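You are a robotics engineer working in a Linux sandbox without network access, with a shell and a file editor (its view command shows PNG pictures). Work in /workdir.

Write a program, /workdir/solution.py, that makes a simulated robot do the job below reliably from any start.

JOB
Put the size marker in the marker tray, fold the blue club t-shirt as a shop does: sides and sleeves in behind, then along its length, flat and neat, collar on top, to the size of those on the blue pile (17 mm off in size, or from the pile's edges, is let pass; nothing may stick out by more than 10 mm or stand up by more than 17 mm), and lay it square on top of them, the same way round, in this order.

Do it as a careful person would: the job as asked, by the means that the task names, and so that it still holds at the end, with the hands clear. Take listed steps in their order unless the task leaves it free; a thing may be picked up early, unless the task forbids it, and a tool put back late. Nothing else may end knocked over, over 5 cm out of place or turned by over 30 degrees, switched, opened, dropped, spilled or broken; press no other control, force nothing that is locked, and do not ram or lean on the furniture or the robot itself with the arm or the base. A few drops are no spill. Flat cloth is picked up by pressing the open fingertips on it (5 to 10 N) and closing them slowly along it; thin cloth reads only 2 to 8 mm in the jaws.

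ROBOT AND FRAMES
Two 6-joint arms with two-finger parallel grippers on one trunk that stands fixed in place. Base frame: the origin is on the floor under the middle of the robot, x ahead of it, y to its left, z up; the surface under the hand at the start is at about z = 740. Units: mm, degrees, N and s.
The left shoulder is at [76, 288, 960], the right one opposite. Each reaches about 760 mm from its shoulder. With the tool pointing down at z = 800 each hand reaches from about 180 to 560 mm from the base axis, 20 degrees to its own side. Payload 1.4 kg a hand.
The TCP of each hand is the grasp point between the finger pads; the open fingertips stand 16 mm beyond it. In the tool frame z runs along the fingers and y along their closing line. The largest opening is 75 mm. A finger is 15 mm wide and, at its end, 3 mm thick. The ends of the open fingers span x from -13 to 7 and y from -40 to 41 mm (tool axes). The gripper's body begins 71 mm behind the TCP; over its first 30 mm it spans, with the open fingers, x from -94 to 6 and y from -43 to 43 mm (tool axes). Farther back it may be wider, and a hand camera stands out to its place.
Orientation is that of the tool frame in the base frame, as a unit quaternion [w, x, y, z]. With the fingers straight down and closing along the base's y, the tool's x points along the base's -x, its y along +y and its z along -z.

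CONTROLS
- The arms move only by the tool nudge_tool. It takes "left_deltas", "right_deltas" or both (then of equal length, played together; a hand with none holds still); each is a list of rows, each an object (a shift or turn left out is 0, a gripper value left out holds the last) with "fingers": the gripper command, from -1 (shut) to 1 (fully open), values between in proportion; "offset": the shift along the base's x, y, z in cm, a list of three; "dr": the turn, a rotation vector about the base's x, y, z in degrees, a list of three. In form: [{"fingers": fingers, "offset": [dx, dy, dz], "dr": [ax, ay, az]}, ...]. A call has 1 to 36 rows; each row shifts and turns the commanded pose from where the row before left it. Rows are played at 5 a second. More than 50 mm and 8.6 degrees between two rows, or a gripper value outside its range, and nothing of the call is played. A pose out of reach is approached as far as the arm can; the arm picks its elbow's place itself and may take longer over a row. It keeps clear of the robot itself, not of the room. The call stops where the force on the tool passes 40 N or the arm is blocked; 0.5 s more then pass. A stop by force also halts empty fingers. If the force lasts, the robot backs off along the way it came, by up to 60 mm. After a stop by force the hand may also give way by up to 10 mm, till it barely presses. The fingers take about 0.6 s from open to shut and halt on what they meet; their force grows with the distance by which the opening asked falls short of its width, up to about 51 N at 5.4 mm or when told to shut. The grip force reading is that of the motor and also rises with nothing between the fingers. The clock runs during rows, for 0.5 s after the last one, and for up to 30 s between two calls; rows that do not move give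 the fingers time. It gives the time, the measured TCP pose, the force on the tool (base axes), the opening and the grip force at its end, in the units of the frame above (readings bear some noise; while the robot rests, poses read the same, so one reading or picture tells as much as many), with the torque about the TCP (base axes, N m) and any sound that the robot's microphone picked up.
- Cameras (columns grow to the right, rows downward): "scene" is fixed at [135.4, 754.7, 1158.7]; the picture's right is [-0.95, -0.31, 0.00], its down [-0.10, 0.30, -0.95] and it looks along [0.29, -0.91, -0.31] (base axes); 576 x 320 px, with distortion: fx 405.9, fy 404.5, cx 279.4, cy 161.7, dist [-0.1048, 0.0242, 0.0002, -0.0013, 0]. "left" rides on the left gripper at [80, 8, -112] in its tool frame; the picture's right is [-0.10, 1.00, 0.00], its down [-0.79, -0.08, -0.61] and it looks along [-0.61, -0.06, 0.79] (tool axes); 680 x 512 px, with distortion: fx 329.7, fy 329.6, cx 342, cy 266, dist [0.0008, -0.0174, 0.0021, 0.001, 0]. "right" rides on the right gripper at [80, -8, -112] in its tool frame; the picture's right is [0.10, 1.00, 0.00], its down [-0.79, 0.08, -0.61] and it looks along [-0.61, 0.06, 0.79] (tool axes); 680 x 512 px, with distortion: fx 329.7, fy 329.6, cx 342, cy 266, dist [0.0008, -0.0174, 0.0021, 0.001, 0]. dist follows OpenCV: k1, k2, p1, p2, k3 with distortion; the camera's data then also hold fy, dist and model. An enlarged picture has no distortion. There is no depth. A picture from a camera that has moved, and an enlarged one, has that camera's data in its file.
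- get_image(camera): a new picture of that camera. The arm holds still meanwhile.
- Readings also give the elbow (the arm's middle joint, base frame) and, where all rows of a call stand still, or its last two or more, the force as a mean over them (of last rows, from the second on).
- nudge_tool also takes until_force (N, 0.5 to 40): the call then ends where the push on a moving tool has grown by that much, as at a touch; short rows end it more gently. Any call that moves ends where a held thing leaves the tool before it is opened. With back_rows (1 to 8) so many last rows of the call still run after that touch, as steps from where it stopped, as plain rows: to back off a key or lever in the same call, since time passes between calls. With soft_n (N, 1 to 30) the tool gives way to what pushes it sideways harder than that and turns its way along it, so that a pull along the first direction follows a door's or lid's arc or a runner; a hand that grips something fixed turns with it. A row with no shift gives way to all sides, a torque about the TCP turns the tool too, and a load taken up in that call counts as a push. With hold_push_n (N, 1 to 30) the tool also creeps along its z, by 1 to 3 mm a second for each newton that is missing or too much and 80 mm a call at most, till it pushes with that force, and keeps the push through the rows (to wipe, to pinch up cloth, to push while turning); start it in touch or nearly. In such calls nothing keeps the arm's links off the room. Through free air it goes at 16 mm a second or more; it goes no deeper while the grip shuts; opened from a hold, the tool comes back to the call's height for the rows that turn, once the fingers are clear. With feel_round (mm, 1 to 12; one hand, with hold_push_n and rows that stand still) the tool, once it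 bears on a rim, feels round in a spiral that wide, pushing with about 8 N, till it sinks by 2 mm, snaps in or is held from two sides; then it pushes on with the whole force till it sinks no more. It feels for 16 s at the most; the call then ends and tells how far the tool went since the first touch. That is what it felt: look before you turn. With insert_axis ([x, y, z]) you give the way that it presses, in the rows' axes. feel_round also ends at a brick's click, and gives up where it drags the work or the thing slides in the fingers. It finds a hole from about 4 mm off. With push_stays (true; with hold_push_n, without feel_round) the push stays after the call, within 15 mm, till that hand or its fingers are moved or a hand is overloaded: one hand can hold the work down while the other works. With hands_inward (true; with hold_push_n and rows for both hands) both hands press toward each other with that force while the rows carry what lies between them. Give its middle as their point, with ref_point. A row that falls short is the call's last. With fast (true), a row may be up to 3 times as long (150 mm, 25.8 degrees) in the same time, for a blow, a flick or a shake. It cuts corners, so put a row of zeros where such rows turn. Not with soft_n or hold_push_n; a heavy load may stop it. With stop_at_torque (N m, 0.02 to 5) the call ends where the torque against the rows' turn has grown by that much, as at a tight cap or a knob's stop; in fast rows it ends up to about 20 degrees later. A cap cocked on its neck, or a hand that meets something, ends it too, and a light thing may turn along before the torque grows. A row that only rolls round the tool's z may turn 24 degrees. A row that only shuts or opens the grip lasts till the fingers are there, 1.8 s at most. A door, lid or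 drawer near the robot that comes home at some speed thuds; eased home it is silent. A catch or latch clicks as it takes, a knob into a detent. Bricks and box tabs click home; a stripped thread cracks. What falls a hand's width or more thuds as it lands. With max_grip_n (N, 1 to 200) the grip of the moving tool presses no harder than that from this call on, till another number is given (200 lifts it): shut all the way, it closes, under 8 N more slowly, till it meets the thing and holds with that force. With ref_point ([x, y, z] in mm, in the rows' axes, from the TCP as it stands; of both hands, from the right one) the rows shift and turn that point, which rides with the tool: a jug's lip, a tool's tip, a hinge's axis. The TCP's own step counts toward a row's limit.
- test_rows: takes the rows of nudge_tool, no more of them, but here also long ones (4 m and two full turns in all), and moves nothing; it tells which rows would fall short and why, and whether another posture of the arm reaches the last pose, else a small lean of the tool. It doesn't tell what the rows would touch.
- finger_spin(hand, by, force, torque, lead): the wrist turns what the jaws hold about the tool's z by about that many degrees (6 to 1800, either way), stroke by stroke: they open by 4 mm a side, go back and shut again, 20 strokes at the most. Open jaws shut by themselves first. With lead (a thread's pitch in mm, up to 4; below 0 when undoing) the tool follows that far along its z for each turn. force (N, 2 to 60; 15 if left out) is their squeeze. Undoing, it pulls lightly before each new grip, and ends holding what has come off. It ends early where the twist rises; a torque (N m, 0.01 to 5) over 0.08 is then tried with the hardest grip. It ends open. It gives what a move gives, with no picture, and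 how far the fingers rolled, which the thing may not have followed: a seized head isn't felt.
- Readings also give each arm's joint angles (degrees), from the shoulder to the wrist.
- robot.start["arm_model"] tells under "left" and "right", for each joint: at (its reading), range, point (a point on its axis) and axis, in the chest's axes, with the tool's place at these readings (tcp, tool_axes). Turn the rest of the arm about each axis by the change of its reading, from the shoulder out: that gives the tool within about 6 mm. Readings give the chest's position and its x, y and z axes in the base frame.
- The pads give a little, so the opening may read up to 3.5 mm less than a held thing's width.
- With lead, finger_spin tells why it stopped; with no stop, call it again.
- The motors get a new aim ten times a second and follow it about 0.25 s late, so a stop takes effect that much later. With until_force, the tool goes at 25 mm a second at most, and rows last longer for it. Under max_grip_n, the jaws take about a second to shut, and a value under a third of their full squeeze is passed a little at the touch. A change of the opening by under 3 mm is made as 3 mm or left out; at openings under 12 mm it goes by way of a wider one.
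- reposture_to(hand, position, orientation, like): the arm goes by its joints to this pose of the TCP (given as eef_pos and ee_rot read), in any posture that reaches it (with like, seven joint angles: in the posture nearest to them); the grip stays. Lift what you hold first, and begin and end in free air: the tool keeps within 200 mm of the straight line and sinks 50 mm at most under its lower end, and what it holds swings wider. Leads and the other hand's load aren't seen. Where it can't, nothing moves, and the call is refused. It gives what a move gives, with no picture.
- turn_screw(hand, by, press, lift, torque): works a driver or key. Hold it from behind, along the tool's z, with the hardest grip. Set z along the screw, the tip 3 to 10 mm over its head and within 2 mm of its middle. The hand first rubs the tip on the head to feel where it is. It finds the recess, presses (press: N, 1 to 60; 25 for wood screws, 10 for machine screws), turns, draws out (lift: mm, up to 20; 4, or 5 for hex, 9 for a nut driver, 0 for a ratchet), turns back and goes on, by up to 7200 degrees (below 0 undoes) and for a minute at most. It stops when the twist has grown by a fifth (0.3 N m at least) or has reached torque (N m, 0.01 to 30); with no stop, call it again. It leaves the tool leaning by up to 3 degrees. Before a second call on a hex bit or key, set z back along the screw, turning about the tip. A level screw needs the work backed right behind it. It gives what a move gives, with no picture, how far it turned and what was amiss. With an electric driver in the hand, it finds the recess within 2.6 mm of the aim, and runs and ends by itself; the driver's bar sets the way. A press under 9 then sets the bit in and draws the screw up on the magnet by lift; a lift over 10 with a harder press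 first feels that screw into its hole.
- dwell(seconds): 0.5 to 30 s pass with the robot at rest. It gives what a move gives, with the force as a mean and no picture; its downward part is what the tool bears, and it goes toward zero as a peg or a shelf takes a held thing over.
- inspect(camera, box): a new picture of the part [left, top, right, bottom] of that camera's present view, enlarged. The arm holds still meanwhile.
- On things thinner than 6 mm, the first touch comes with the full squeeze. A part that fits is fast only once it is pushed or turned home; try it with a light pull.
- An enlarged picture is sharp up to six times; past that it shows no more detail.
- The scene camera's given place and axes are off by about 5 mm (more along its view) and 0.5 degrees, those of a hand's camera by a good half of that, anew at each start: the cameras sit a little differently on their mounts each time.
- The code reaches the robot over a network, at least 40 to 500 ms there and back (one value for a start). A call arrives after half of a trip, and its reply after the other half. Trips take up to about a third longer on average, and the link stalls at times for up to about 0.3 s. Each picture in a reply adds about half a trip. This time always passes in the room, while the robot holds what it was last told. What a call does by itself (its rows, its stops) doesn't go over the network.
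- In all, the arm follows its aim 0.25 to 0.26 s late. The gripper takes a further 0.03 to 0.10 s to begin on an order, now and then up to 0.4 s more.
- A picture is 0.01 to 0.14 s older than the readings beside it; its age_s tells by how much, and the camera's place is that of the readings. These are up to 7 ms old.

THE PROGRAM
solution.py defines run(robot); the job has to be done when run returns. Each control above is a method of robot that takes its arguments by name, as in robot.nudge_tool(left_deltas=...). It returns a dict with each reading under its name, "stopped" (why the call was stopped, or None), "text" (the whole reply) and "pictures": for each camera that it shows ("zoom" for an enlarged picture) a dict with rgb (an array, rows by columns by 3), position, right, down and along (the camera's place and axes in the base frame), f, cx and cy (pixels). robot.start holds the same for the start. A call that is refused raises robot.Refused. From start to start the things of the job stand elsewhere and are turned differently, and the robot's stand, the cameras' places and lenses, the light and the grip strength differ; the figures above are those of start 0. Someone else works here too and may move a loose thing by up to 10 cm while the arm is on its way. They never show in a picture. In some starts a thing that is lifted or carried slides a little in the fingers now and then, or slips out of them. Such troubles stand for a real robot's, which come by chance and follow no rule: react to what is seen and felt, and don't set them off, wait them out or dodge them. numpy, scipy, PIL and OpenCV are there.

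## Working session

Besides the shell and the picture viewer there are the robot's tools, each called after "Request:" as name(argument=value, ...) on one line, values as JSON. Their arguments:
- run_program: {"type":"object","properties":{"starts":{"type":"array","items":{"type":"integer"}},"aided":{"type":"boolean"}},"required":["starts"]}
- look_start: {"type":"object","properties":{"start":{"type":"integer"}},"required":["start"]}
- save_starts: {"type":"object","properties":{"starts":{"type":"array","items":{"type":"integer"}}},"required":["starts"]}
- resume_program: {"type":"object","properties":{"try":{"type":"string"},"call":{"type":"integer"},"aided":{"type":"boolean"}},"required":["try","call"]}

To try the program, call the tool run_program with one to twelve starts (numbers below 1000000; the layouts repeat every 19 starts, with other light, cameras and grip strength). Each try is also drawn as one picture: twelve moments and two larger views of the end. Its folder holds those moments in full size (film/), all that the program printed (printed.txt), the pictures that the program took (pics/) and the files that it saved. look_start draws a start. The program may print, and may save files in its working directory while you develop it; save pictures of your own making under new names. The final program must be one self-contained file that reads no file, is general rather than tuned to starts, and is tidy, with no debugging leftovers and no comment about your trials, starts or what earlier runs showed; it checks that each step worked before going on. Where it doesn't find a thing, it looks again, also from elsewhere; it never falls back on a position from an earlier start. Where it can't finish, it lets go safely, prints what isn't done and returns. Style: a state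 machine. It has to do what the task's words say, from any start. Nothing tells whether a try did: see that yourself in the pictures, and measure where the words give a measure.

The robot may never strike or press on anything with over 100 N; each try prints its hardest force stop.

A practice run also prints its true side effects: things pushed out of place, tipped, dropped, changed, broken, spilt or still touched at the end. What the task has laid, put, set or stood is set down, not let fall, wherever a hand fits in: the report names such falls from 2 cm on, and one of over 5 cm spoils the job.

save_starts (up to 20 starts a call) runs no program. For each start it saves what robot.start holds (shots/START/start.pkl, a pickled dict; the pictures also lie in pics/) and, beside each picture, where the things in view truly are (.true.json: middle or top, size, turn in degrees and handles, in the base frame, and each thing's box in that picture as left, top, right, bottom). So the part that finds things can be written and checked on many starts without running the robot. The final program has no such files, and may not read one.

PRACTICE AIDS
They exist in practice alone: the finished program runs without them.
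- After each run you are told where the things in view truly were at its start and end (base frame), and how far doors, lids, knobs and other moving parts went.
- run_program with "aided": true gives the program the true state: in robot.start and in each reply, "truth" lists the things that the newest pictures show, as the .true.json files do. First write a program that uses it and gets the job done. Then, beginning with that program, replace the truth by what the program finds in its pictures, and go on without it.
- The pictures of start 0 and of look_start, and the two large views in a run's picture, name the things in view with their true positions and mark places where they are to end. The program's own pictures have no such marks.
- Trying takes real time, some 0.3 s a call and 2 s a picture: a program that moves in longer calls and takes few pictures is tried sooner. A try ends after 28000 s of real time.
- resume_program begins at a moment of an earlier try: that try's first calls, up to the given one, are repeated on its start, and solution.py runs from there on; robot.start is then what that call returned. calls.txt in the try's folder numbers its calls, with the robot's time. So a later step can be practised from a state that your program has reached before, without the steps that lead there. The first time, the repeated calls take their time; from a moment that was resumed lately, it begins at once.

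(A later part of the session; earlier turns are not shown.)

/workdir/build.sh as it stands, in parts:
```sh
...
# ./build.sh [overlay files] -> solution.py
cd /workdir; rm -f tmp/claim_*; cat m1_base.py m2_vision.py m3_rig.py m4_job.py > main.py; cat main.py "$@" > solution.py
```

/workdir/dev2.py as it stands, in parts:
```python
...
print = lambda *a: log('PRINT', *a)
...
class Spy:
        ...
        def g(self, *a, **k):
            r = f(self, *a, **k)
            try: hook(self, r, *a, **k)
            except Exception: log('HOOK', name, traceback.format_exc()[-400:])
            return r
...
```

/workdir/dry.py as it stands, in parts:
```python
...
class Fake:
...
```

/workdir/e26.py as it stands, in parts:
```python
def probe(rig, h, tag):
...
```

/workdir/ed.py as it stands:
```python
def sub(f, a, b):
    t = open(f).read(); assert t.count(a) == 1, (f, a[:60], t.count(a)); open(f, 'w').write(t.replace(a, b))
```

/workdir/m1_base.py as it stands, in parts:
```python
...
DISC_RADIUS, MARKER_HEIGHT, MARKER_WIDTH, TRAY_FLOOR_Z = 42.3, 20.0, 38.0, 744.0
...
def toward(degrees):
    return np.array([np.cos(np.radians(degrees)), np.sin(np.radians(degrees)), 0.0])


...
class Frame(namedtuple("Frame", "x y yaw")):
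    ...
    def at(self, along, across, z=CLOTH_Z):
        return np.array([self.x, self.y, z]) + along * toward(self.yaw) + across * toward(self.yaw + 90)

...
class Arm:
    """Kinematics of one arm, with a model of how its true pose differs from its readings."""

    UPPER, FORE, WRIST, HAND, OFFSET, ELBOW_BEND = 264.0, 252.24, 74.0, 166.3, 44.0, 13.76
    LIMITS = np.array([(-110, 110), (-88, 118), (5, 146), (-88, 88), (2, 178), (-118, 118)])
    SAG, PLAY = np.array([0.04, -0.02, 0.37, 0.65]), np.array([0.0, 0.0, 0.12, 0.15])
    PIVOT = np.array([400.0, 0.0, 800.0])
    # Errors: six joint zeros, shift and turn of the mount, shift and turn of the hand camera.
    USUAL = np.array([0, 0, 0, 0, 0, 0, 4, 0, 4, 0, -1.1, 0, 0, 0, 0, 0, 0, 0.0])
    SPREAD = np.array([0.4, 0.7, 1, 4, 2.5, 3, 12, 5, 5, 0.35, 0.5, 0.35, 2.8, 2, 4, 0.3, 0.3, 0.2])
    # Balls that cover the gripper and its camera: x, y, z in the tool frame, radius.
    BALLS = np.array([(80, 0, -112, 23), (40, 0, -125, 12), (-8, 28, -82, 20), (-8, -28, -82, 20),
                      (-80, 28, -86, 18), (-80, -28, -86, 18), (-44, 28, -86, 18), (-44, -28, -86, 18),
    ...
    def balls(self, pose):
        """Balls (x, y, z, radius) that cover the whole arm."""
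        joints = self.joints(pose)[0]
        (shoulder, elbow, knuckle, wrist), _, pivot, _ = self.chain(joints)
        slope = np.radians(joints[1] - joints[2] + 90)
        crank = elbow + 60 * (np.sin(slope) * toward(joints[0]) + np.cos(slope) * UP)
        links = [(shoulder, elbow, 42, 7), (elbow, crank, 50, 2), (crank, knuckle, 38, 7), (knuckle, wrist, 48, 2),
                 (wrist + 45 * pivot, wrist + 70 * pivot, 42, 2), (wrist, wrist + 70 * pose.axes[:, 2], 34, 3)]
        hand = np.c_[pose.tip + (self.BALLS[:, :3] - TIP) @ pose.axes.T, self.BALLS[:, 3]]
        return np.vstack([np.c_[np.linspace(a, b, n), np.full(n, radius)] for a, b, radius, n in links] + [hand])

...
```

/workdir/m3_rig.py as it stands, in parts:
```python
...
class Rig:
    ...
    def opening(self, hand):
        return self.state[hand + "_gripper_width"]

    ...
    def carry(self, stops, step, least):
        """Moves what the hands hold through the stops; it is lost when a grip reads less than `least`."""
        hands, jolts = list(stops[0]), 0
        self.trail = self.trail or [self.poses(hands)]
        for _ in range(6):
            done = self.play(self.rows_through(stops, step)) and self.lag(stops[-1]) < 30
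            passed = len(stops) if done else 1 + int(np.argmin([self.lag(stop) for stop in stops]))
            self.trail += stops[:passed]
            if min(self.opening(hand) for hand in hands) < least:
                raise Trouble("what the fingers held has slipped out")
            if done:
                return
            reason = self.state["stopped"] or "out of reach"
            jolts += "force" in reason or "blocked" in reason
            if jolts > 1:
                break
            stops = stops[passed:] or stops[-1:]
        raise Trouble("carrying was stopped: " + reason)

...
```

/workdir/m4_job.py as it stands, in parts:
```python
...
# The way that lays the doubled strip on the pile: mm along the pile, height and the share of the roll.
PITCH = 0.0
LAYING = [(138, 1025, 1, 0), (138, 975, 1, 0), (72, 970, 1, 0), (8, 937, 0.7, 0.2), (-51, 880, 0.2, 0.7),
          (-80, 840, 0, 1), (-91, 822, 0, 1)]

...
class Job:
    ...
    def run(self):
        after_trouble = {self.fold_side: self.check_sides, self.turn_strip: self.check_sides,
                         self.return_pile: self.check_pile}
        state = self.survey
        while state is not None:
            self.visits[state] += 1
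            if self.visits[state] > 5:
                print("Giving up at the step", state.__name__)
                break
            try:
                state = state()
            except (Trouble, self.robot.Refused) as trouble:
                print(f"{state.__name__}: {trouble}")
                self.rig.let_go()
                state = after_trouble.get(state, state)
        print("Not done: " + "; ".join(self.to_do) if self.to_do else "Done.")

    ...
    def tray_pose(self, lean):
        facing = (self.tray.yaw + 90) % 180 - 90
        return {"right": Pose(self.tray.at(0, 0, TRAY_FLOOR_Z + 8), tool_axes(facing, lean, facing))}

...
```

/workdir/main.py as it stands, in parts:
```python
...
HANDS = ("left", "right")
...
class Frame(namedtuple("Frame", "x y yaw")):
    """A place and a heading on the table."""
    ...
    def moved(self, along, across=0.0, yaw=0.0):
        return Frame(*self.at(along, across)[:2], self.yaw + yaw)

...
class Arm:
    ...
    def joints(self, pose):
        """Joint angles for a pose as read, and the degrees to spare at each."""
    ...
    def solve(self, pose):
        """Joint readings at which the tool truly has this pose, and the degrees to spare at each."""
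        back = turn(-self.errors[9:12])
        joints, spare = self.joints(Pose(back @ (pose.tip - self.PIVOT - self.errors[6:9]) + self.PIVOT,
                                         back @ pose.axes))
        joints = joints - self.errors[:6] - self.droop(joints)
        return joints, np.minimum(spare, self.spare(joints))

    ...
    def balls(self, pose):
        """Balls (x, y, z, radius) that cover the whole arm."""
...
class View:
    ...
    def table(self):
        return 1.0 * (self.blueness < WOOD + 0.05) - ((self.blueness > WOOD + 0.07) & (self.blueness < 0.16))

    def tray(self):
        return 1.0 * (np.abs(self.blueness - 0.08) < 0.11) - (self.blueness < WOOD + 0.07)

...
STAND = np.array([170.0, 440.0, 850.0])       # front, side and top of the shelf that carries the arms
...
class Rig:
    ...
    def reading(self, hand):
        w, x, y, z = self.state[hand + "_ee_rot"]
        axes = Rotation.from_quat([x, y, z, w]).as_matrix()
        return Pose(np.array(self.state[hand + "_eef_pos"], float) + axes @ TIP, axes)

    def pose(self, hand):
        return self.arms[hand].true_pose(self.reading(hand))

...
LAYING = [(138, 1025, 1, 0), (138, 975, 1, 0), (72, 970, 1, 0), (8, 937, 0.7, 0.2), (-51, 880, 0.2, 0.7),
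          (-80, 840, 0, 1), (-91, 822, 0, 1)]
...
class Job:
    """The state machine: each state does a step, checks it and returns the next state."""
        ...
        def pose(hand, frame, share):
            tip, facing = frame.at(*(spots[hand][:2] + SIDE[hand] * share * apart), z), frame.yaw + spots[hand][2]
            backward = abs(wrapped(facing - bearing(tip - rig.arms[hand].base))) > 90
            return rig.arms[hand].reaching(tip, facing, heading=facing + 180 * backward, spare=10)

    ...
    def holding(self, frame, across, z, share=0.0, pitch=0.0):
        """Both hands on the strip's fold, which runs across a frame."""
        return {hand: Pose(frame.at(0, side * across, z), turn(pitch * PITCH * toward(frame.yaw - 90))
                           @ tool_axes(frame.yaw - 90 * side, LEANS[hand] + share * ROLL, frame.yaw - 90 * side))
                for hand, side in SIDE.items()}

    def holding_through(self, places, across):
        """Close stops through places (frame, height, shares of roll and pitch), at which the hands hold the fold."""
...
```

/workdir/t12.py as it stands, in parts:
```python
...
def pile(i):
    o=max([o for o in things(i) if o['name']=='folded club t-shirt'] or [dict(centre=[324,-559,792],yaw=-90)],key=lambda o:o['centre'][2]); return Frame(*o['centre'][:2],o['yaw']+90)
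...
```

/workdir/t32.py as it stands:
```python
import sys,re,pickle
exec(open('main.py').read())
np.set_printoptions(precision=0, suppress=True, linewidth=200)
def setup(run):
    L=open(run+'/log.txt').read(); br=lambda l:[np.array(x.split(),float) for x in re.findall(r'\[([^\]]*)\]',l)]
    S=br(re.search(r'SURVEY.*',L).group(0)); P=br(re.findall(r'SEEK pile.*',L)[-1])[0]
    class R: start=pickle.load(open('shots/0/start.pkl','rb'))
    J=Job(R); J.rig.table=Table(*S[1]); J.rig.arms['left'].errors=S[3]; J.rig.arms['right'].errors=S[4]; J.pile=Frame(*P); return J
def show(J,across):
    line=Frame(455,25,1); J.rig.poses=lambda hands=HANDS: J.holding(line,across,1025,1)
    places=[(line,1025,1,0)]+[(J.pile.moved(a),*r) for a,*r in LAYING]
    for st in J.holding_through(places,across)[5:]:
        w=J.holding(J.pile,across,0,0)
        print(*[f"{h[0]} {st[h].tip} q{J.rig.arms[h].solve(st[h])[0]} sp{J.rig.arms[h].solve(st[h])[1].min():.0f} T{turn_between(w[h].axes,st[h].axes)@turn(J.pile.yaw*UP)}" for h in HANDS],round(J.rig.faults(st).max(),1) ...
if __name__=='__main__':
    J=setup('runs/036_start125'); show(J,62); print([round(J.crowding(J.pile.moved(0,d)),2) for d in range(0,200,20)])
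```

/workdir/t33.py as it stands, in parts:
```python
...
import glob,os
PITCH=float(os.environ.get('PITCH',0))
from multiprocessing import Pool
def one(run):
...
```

View /workdir/runs/037_start139/film.png

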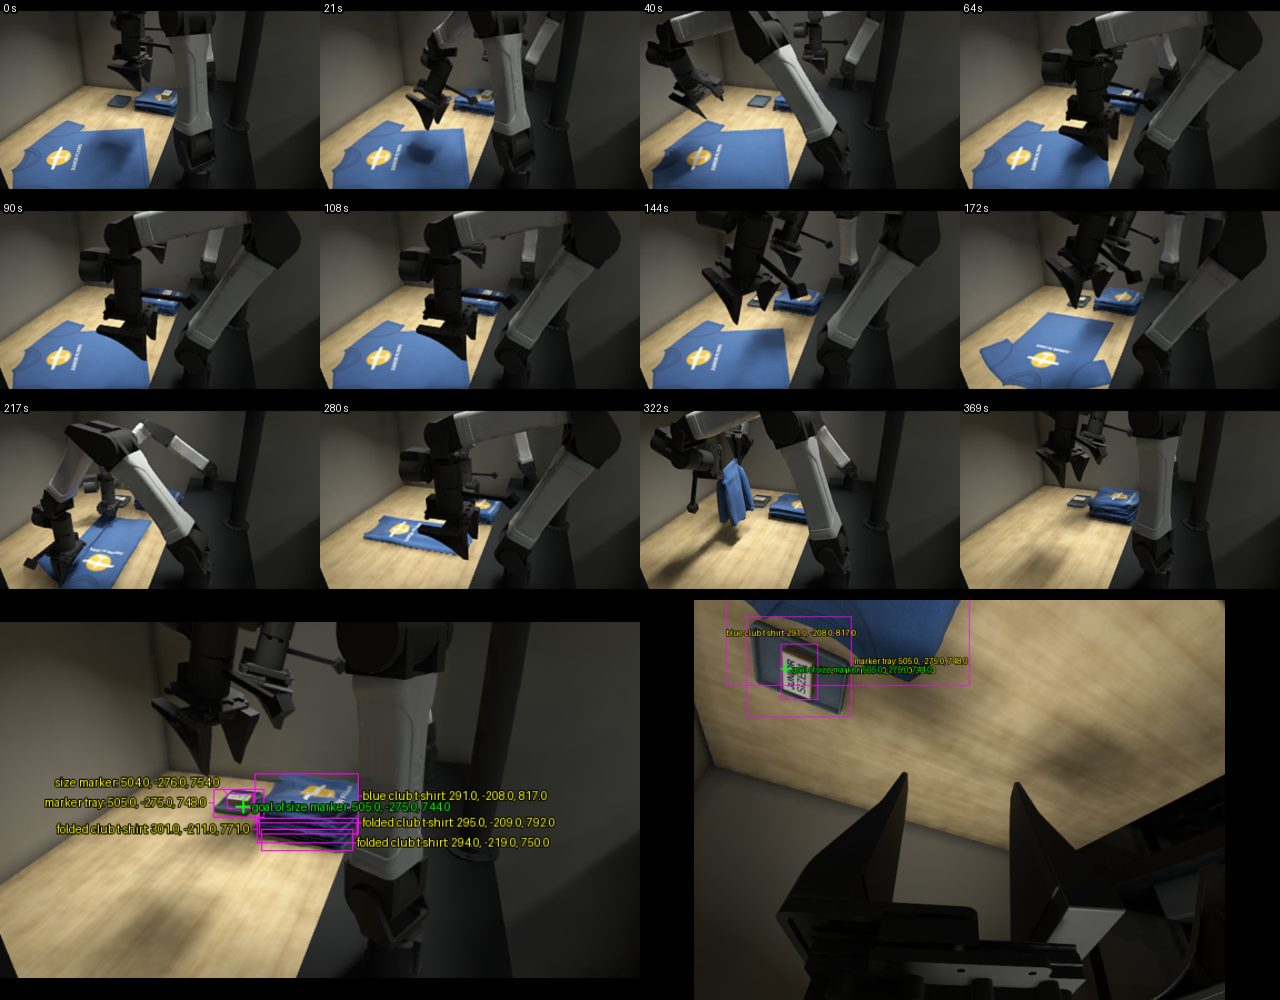

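```bash
cd /workdir && python3 - <<'E' | cut -c1-250
exec(open('t32.py').read().split("if __name__")[0])
PITCH=35.
for run in ('139','135','138','141'):
  J=setup('runs/037_start'+run); line=Frame(465,25,1); J.rig.poses=lambda hands=HANDS: J.holding(line,64,1025,1); P=J.pile.moved(0,4)
  print(run,np.array(J.rig.table))
  for st in J.holding_through([(line,1025,1,0)]+[(P.moved(a),*r) for a,*r in LAYING],64)[-6:]:
    a=J.rig.arms['right']; B=a.balls(st['right']); g=B[:,1]-B[:,3]-J.rig.table.right; i=g.argmin(); x,y,z,r=B.T
    s=np.c_[x,abs(y),z]-STAND; gs=np.linalg.norm(np.maximum(s,0),axis=1)+np.minimum(s.max(1),0)-r; k=7+gs[7:].argmin()
    print('  ',st['right'].tip,a.solve(st['right'])[0],'wall',i,B[i],g[i].round(),'stand',k,B[k],gs[k].round(),'elbow',B[6],'crank',B[8], 'knuckle',B[15])
E
grep -i 'lean' runs/03[2-7]*/log.txt | cut -c1-100 | sort | uniq | head -20; head -c 600 runs/037_start139/calls.txt; grep '^148' runs/037_start139/calls.txt | cut -c1-600
```

```text
139 [ 132.  830. -454.  500.]
   [ 280. -268.  918.] [ -3. -23.  45.  56. 118. -86.] wall 23 [ 249. -396.  995.   23.] 35.0 stand 34 [ 278. -271.  927.   10.] 122.0 elbow [ -21. -297. 1204.   42.] crank [   1. -298. 1260.   50.] knuckle [ 229. -307. 1170.   38.]
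   [ 260. -266.  899.] [  4. -34.  35.  50. 111. -79.] wall 23 [ 222. -385.  985.   23.] 46.0 stand 34 [ 257. -268.  908.   10.] 95.0 elbow [ -61. -310. 1183.   42.] crank [ -39. -308. 1239.   50.] knuckle [ 188. -289. 1149.   38.]
   [ 240. -263.  880.] [ 15. -44.  26.  45. 101. -69.] wall 23 [ 192. -373.  974.   23.] 58.0 stand 34 [ 237. -264.  889.   10.] 68.0 elbow [ -92. -343. 1155.   42.] crank [ -71. -337. 1211.   50.] knuckle [ 149. -275. 1124.   38.]
   [ 226. -261.  860.] [ 29. -52.  18.  42.  89. -57.] wall 7 [ -97. -389. 1132.   50.] 15.0 stand 33 [ 209. -252.  900.   18.] 45.0 elbow [ -97. -389. 1132.   42.] crank [ -77. -378. 1187.   50.] knuckle [ 120. -266. 1096.   38.]
   [ 212. -259.  840.] [ 36. -46.  17.  40.  86. -50.] wall 7 [ -71. -393. 1153.   50.] 11.0 stand 33 [ 198. -248.  880.   18.] 23.0 elbow [ -71. -393. 1153.   42.] crank [ -47. -376. 1205.   50.] knuckle [ 127. -252. 1084.   38.]
   [ 201. -258.  822.] [ 21. -17.  28.  44. 101. -62.] wall 23 [ 196. -354.  939.   23.] 77.0 stand 33 [ 205. -247.  865.   18.] 20.0 elbow [  15. -317. 1215.   42.] crank [  55. -302. 1257.   50.] knuckle [ 215. -239. 1082.   38.]
135 [ 116.  816. -454.  500.]
   [ 291. -333.  918.] [ -6. -70.  11.  23. 101. -75.] wall 23 [ 175. -421.  963.   23.] 10.0 stand 19 [ 105. -305.  975.   42.] 83.0 elbow [-166. -275. 1052.   42.] crank [-157. -276. 1111.   50.] knuckle [  84. -303. 1074.   38.]
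   [ 271. -332.  899.] [ -5. -72.  11.  31.  99. -78.] wall 23 [ 164. -421.  961.   23.] 10.0 stand 25 [ 179. -327.  943.   20.] 73.0 elbow [-170. -281. 1044.   42.] crank [-162. -282. 1103.   50.] knuckle [  80. -302. 1074.   38.]
   [ 251. -331.  880.] [ -3. -71.  11.  38.  96. -81.] wall 23 [ 157. -421.  958.   23.] 11.0 stand 25 [ 165. -327.  934.   20.] 64.0 elbow [-170. -290. 1044.   42.] crank [-163. -290. 1104.   50.] knuckle [  80. -301. 1074.   38.]
   [ 237. -331.  860.] [ -2. -66.  11.  40.  95. -84.] wall 23 [ 157. -421.  953.   23.] 11.0 stand 33 [ 214. -318.  895.   18.] 45.0 elbow [-161. -295. 1067.   42.] crank [-148. -295. 1126.   50.] knuckle [  91. -301. 1074.   38.]
   [ 222. -330.  840.] [ -1. -58.  11.  40.  95. -86.] wall 23 [ 160. -421.  945.   23.] 11.0 stand 33 [ 204. -317.  878.   18.] 26.0 elbow [-145. -297. 1099.   42.] crank [-124. -298. 1155.   50.] knuckle [ 106. -301. 1071.   38.]
   [ 211. -330.  822.] [ -1. -31.  19.  39.  95. -87.] wall 23 [ 185. -421.  941.   23.] 11.0 stand 33 [ 205. -317.  864.   18.] 20.0 elbow [ -58. -299. 1185.   42.] crank [ -20. -299. 1232.   50.] knuckle [ 171. -301. 1078.   38.]
138 [ 120.  814. -465.  493.]
   [ 301. -378.  918.] [ -7. -58.  11.   9.  89. -66.] wall 23 [ 165. -432.  960.   23.] 10.0 stand 19 [ 127. -311.  972.   42.] 80.0 elbow [-145. -267. 1094.   42.] crank [-126. -270. 1150.   50.] knuckle [ 103. -307. 1071.   38.]
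   [ 281. -379.  899.] [ -5. -58.  11.  16.  86. -67.] wall 23 [ 152. -431.  959.   23.] 10.0 stand 25 [ 194. -346.  941.   20.] 75.0 elbow [-148. -272. 1091.   42.] crank [-129. -275. 1148.   50.] knuckle [ 102. -306. 1071.   38.]
   [ 262. -380.  880.] [ -3. -57.  11.  22.  82. -71.] wall 23 [ 144. -432.  961.   23.] 10.0 stand 25 [ 180. -347.  932.   20.] 63.0 elbow [-145. -281. 1096.   42.] crank [-125. -283. 1153.   50.] knuckle [ 105. -304. 1070.   38.]
   [ 247. -381.  860.] [ -1. -51.  11.  24.  80. -73.] wall 23 [ 145. -432.  960.   23.] 10.0 stand 25 [ 173. -347.  922.   20.] 52.0 elbow [-131. -290. 1119.   42.] crank [-105. -291. 1173.   50.] knuckle [ 116. -303. 1067.   38.]
   [ 233. -382.  840.] [  0. -44.  11.  24.  78. -75.] wall 23 [ 148. -432.  956.   23.] 10.0 stand 33 [ 219. -358.  874.   18.] 37.0 elbow [-109. -295. 1145.   42.] crank [ -76. -296. 1195.   50.] knuckle [ 129. -302. 1060.   38.]
   [ 222. -383.  822.] [  1. -35.  11.  23.  78. -76.] wall 23 [ 152. -432.  948.   23.] 10.0 stand 33 [ 212. -358.  857.   18.] 25.0 elbow [ -80. -297. 1170.   42.] crank [ -40. -298. 1215.   50.] knuckle [ 143. -302. 1052.   38.]
141 [ 165.  871. -705.  245.]
   [ 301. -625.  918.] [-76.  19.  31. -59. 163. -79.] wall 23 [ 167. -689.  890.   23.] -7.0 stand 19 [ 119. -558.  886.   42.] 81.0 elbow [  86. -412. 1206.   42.] crank [  99. -469. 1216.   50.] knuckle [ 108. -509.  975.   38.]
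   [ 282. -625.  899.] [-80.  30.  28. -81. 166. -71.] wall 23 [ 147. -687.  864.   23.] -4.0 stand 16 [  92. -501.  933.   48.] 55.0 elbow [  86. -461. 1182.   42.] crank [  95. -520. 1177.   50.] knuckle [  92. -501.  933.   38.]
   [ 262. -626.  880.] [-84.  34.  28. -82. 169. -74.] wall 23 [ 126. -685.  845.   23.] -2.0 stand 16 [  78. -499.  918.   48.] 42.0 elbow [  77. -479. 1170.   42.] crank [  82. -538. 1160.   50.] knuckle [  78. -499.  918.   38.]
   [ 248. -626.  860.] [-87.  38.  29. -82. 171. -78.] wall 23 [ 111. -684.  825.   23.] -2.0 stand 16 [  68. -498.  902.   48.] 30.0 elbow [  68. -498. 1155.   42.] crank [  70. -556. 1140.   50.] knuckle [  68. -498.  902.   38.]
   [ 233. -627.  840.] [-90.  42.  30. -78. 174. -85.] wall 23 [  97. -684.  804.   23.] -1.0 stand 16 [  58. -499.  889.   48.] 23.0 elbow [  57. -513. 1140.   42.] crank [  57. -570. 1123.   50.] knuckle [  58. -499.  889.   38.]
   [ 222. -627.  822.] [ -92.   40.   33.  -52.  176. -105.] wall 23 [  85. -684.  789.   23.] -1.0 stand 16 [  49. -514.  899.   48.] 40.0 elbow [  50. -502. 1151.   42.] crank [  47. -561. 1139.   50.] knuckle [  49. -514.  899.   38.]
runs/032_start8/log.txt:     ! the left forearm leant on something, up to 16 N
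runs/032_start8/log.txt:     ! the left forearm leant on something, up to 40 N
runs/032_start8/log.txt:     ! the left forearm leant on something, up to 7 N
runs/037_start139/log.txt:     ! the right forearm leant on something, up to 18 N
runs/037_start139/log.txt:     ! the right forearm leant on something, up to 20 N
runs/037_start139/log.txt:     ! the right forearm leant on something, up to 44 N
runs/037_start139/log.txt:     ! the right forearm leant on something, up to 47 N
runs/037_start139/log.txt:     ! the right forearm leant on something, up to 48 N
1 0.2 s get_image
2 0.8 s get_image
3 1.3 s get_image
4 4.2 s nudge_tool
5 7.8 s nudge_tool
6 9.7 s dwell
7 10.0 s get_image
8 14.3 s nudge_tool
9 16.2 s dwell
10 16.5 s get_image
11 20.9 s nudge_tool
12 22.7 s dwell
13 23.1 s get_image
14 27.9 s nudge_tool
15 29.7 s dwell
16 30.1 s get_image
17 33.5 s nudge_tool
18 35.3 s dwell
19 35.7 s get_image
20 39.7 s nudge_tool
21 41.6 s dwell
22 41.9 s get_image
23 45.8 s nudge_tool
24 50.0 s nudge_tool
25 51.9 s dwell
26 52.2 s get_image
27 57.4 s nudge_tool
28 59.2 s dwell
29 59.6 s get_image
30 63.8 s nudge_tool
31 65.6 s dwell
32 66.0 s get_image
148 333.5 s nudge_tool
```

```bash
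cd /workdir && for d in runs/037_start*; do echo "${d#*start} $(grep 'TIPS last' $d/log.txt | sed 's/.*neck/neck/;s/,//g') | $(grep 'PILES last' $d/log.txt | sed 's/PILES last//;s/,//g')"; done; grep -B3 -A12 'slipped' runs/037_start137/log.txt | cut -c1-170
cat > dry_patch.py <<'E'
_n = Fake.nudge_tool
def nudge(s, **kw):
    hs = [h for h in HANDS if h+'_deltas' in kw]; n = len(kw[hs[0]+'_deltas'])
    for k in range(n):
        r = _n(s, **{h+'_deltas': kw[h+'_deltas'][k:k+1] for h in hs})
        for h in hs:
            a = s.probe.arms[h]; q = a.joints(s.probe.reading(h))[0]; B = a.balls(s.probe.pose(h))
            g = (B[:16,1]-B[:16,3]).min()-s.table.right
            LOW[s.tag] = np.minimum(LOW.get(s.tag, 999), [q[1], g])
    return r
LOW = {}; Fake.nudge_tool = nudge
_run = Job.run
def _r(J):
    LOW.clear(); _run(J); J.note = ' '.join(f'{k[:9]}{v}' for k, v in LOW.items() if v[0] < -30 or v[1] < 45)
Job.run = _r
PITCH = float(os.environ.get('PITCH', 0))
E
(for l in 0,1,2,3,4 5,6,7,8,9 10,11,12,13,14 15,16,17,18; do python3 dry.py $l | grep == | sed 's/calls.*room//' & done; wait) | sort -k2 -n | cut -c1-250
```

```text
134 neck [100 -15] top 836.0 mid 814.0 corners [91 -100 83 104 -105 84 -118 -87] |  [5 11 2] [13 17 3] [9 18 1] from home [-4 -12]
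135 neck [113 -15] top 841.0 mid 816.0 corners [105 85 -111 71 -103 -90 107 -96] |  [-8 5 -1] [-3 7 0] [-9 7 -1] from home [5 -3]
136 neck [106 -23] top 838.0 mid 817.0 corners [103 78 -104 81 -106 -86 100 -102] |  [-1 2 -1] [4 6 1] [-2 -2 -2] from home [2 4]
137 neck [98 -7] top 836.0 mid 815.0 corners [90 -94 89 91 -112 79 -118 -80] |  [2 -1 -1] [10 6 0] [4 -3 -3] from home [-1 1]
138 neck [107 -9] top 841.0 mid 817.0 corners [104 -94 92 98 -99 81 -103 -87] |  [-5 5 0] [2 12 1] [-3 12 0] from home [16 -10]
139  | 
141 neck [106 -18] top 836.0 mid 816.0 corners [103 -95 88 100 -101 82 -108 -97] |  [5 9 0] [12 12 1] [8 13 0] from home [0 10]
143 neck [112 -10] top 841.0 mid 816.0 corners [88 104 -109 74 -110 -90 114 -88] |  [-4 1 -1] [3 -4 0] [-3 -6 -2] from home [-8 3]
145 neck [102 -9] top 838.0 mid 816.0 corners [84 95 -115 78 -109 -91 103 -89] |  [2 4 1] [12 1 2] [6 1 0] from home [-10 -2]
147 neck [102 -12] top 839.0 mid 816.0 corners [84 106 -111 84 -113 -89 99 -92] |  [2 1 -4] [8 1 -2] [3 2 -3] from home [-15 -1]
150 neck [97 -25] top 839.0 mid 817.0 corners [93 -103 92 83 -105 84 -111 -84] |  [2 0 -1] [9 10 0] [4 3 -3] from home [-2 -3]
159 neck [106 -12] top 839.0 mid 817.0 corners [89 95 -107 82 -111 -79 109 -85] |  [1 0 0] [5 2 1] [0 -6 -1] from home [3 6]
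  lowered [ 2.6  0.7 -2.3]
63 [move_marker/set_fingers] t=104.2 rt=4  | r [338, -298, 806] F[1, 1, 2] w37.4
64 [move_marker/carry] t=107.2 rt=5 STOP stopped in row 6 (right hand): the held thing left the tool; the comma | r [392, -314, 829] F[0, 0, 0] w0.0
PRINT move_marker: what the fingers held has slipped out
65 [let_go] t=109.2 rt=4  | r [339, -299, 814] F[-1, 4, 26] w0.0
66 [let_go/release/set_fingers] t=110.5 rt=3  | l [186, 299, 930] F[0, 0, -1] w60.1 | r [363, -299, 817] F[5, 4, 28] w59.5
67 [let_go] t=112.1 rt=3  | r [342, -298, 866] F[0, -1, -1] w60.3
68 [move_marker/look_down/look_from] t=116.2 rt=4  | r [332, -296, 954] F[2, 1, 1] w74.9
SEEK size marker [ 344.2 -305.1   10.   802. ] [ 0.  -0.5  0.2] wall 251
71 [move_marker/look_from] t=122.1 rt=4  | r [344, -304, 864] F[1, 0, 0] w64.0
74 [move_marker/lower] t=124.5 rt=1  | r [342, -305, 835] F[0, -1, 1] w64.0
75 [move_marker/lower] t=125.7 rt=1  | r [348, -304, 807] F[0, 0, 2] w64.0
  lowered [ 2.  -0.2 -1.6]
76 [move_marker/set_fingers] t=127.7 rt=4  | r [347, -304, 806] F[1, 1, 1] w37.4
77 [move_marker/carry] t=132.7 rt=13  | r [623, -373, 780] F[-4, 1, 0] w37.4
  tray [ 607.5 -374.2    1.5] 0.57
== 0  2 check_lai[-44.  33.] return_pi[-39.  41.]
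== 1  2 check_lai[-38.  62.] return_pi[-37.  55.]
== 2  2 check_lai[-38.  31.]
== 3  1 check_lai[-46. 108.] return_pi[-40. 118.]
== 4  1 check_lai[-33. 167.] return_pi[-33. 200.]
== 5  2 check_lai[-39.  35.] check_laid[ 15.   1.  54.  76.  35. 154.]
== 6  2 check_lai[-33.  36.]
== 7  1 check_lai[-37.  93.] return_pi[-36.  95.]
== 8  2 check_lai[-35. 267.] return_pile[ 19.  -1. 235.  74. 127.  77.]
== 9  1 check_lai[-44. 118.] return_pi[-39. 125.]
== 10  2 check_lai[-40. 117.] return_pi[-37. 114.]
== 11  2 check_lai[-43. 132.] return_pi[-39. 115.]
== 12  2 check_lai[-37. 106.] return_pi[-36. 107.]
== 13  1 check_lai[-49.  91.] return_pi[-36. 117.] check_laid[ 15.  -2.  54.  74.  62. 105.]
== 14  2 
== 15  2 check_lai[-35. 127.]
== 16  2 check_lai[-49.  13.] return_pi[-41.  33.]
== 17  1 check_lai[-33. 124.]
== 18  1 check_lai[-43. 119.] return_pi[-38. 147.]
```

```bash
cd /workdir
cat > tmp/edit.py <<'E'
from ed import sub
f='m1_base.py'
sub(f,"LIMITS = np.array([(-110, 110), (-88, 118),","LIMITS = np.array([(-110, 110), (-42, 118),")
sub(f,"links = [(shoulder, elbow, 42, 7), (elbow, crank, 50, 2),","links = [(shoulder, elbow, 42, 7), (elbow, crank, 72, 2),")
f='m3_rig.py'
sub(f,'''            if min(self.opening(hand) for hand in hands) < least:
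                raise''','''            if max(self.opening(hand) for hand in hands) < least:
                self.trail = []
            if min(self.opening(hand) for hand in hands) < least:
                raise''')
f='m4_job.py'
sub(f,"PITCH = 0.0\n","PITCH = 25.0\n")
sub(f,"(-51, 880, 0.2, 0.7),\n          (-80, 840, 0, 1), (-91, 822, 0, 1)]","(-53, 880, 0.2, 0.7),\n          (-84, 840, 0, 1), (-95, 822, 0, 1)]")
sub(f,"self.tray.at(0, 0, TRAY_FLOOR_Z + 8), tool_axes","self.tray.at(0, 0, TRAY_FLOOR_Z + 8) + 3 * toward(facing), tool_axes")
sub(f,'''                print("Giving up at the step", state.__name__)
                break
''','''                print("Giving up at the step", state.__name__)
                tidy = self.pile_home is not None and not self.visits[self.check_pile]
                state = self.check_pile if tidy else None
                continue
''')
sub('dry_patch.py',"PITCH = float(os.environ.get('PITCH', 0))\n","")
sub('t33.py',"PITCH=float(os.environ.get('PITCH',0))\n","")
sub('t33.py',"03[3-6]","03[3-7]")
E
python3 tmp/edit.py; ./build.sh dev2.py; python3 t33.py; (for l in 0,1,2,3,4 5,6,7,8,9 10,11,12,13,14 15,16,17,18; do python3 dry.py $l | grep == | sed 's/calls.*room//' & done; wait) | sort -k2 -n | cut -c1-250
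```

```text
 0 [ 338. -279.    2.] shift 0 60 crowd 0.5 spare [15.  6.] fault 0.1 jump 6 end [ -2. -16.  -0.   2. -19.   0.]
 1 [ 349. -275.   14.] shift 0 30 crowd 0.7 spare [19.  6.] fault 0.2 jump 14 end [ -2.  -1.  -4.   1. -14.   0.]
 2 [ 294. -261.   -2.] shift 13 50 crowd 0.4 spare [18.  6.] fault 0.0 jump 11 end [ -2. -10.  -0.   2.  -7.   0.]
 3 [ 341. -262.   -1.] shift 0 0 crowd 0.6 spare [18.  6.] fault 0.0 jump 6 end [ -2. -21.  -0.   2. -21.   0.]
 4 [ 375. -297.    4.] shift 0 0 crowd 0.8 spare [6. 6.] fault 0.0 jump 7 end [ -2. -23.  -0.   2. -22.  -0.]
 5 [ 287. -304.    4.] shift 22 70 crowd 0.6 spare [18.  6.] fault 0.2 jump 15 end [ -2.   2.  -4.   2. -15.   0.]
 6 [ 304. -292.   -7.] shift 8 90 crowd 0.3 spare [17.  6.] fault 0.1 jump 8 end [ -2. -15.  -0.   2.  -8.   0.]
 7 [ 348. -213.   -5.] shift 0 0 crowd 0.4 spare [15.  6.] fault 0.0 jump 6 end [ -2. -23.  -0.   2. -23.   0.]
 8 [ 315. -557.    1.] shift 0 220 crowd 1.0 spare [8. 6.] fault 0.1 jump 11 end [ -2. -11.  -2.   0.   2.  -3.]
 9 [ 336. -261.    5.] shift 0 0 crowd 0.7 spare [18.  6.] fault 0.0 jump 8 end [ -2. -14.  -0.   2. -23.   0.]
10 [ 341. -294.   -6.] shift 0 40 crowd 0.7 spare [6. 6.] fault 0.2 jump 10 end [ -2. -22.  -0.   2. -18.   0.]
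11 [ 335. -303.   10.] shift 0 20 crowd 0.9 spare [19.  6.] fault 0.1 jump 14 end [-2. -1. -4.  0. -2. -3.]
12 [ 350. -291.  -14.] shift 0 50 crowd 0.7 spare [6. 6.] fault 0.1 jump 14 end [ -2. -23.  -0.   2. -23.   0.]
13 [ 291. -257.    1.] shift 15 0 crowd 0.7 spare [16.  6.] fault 0.0 jump 14 end [-2. -5. -3.  2. -9.  0.]
14 [ 393. -399.   -6.] shift 0 120 crowd 0.9 spare [6. 6.] fault 0.0 jump 15 end [ -2. -23.  -0.   2. -23.   0.]
15 [ 320. -319.    3.] shift 0 40 crowd 0.7 spare [18.  6.] fault 0.0 jump 10 end [ -2. -11.  -2.   2. -20.   0.]
16 [ 332. -228.    0.] shift 0 20 crowd 0.5 spare [18.  6.] fault 0.0 jump 6 end [ -2. -16.  -0.   2. -22.   0.]
17 [ 323. -280.    9.] shift 0 10 crowd 0.8 spare [17.  6.] fault 0.1 jump 15 end [ -2.   6.  -5.   1. -11.  -2.]
18 [ 337. -286.   13.] shift 0 0 crowd 1.0 spare [18.  6.] fault 0.2 jump 15 end [-2.  5. -5.  0.  4. -3.]
== 0  2 turn_shir[-23.  42.] lay_on_pi[-36.  35.] withdraw[-36.  36.] check_lai[-36.  37.]
== 1  2 turn_shir[-23.  38.] withdraw[-34.  81.] check_lai[-34.  55.]
== 2  2 turn_shir[-24.  32.] lay_on_pi[-36.  25.] withdraw[-36.  22.] check_lai[-36.  14.] return_pi[-28.  32.]
== 3  1 lay_on_pi[-36.  68.] withdraw[-36. 118.] check_lai[-36. 104.]
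== 4  1 withdraw[-33. 170.] check_lai[-33. 171.]
== 5  2 turn_shir[-23.  38.] lay_on_pi[-36.  35.] withdraw[-36.  36.] check_lai[-36.  11.] return_pi[-28.  35.]
== 6  2 turn_shir[-23.  42.] lay_on_pi[-36.  11.] withdraw[-33.  11.] check_lai[-33.  11.] return_pi[-25.  31.]
== 7  1 lay_on_pi[-33.  65.] withdraw[-36.  61.] check_lai[-36.  66.]
== 8  2 check_lai[-35. 273.] return_pile[ 19.  -1. 235.  74. 127.  77.]
== 9  1 lay_on_pi[-36.  73.] withdraw[-36. 139.] check_lai[-36. 110.]
== 10  2 lay_on_pi[-36.  66.] withdraw[-37. 105.] check_lai[-36. 104.]
== 11  2 withdraw[-30. 129.] check_lai[-30. 118.]
== 12  2 lay_on_pi[-31.  71.] withdraw[-36.  60.] check_lai[-36.  68.]
== 13  1 lay_on_pi[-36.  68.] check_lai[-34.  95.] check_laid[ 15.  -3.  54.  68.  61. 105.]
== 14  2 withdraw[-33. 166.] check_lai[-32. 161.]
== 15  2 lay_on_pi[-36.  63.] withdraw[-36. 139.] check_lai[-36. 105.]
== 16  2 turn_shir[-23.  43.] lay_on_pi[-36.  23.] withdraw[-36.  25.] check_lai[-36.  28.] return_pi[-26.  39.]
== 17  1 check_lai[-33. 122.]
== 18  1 
```

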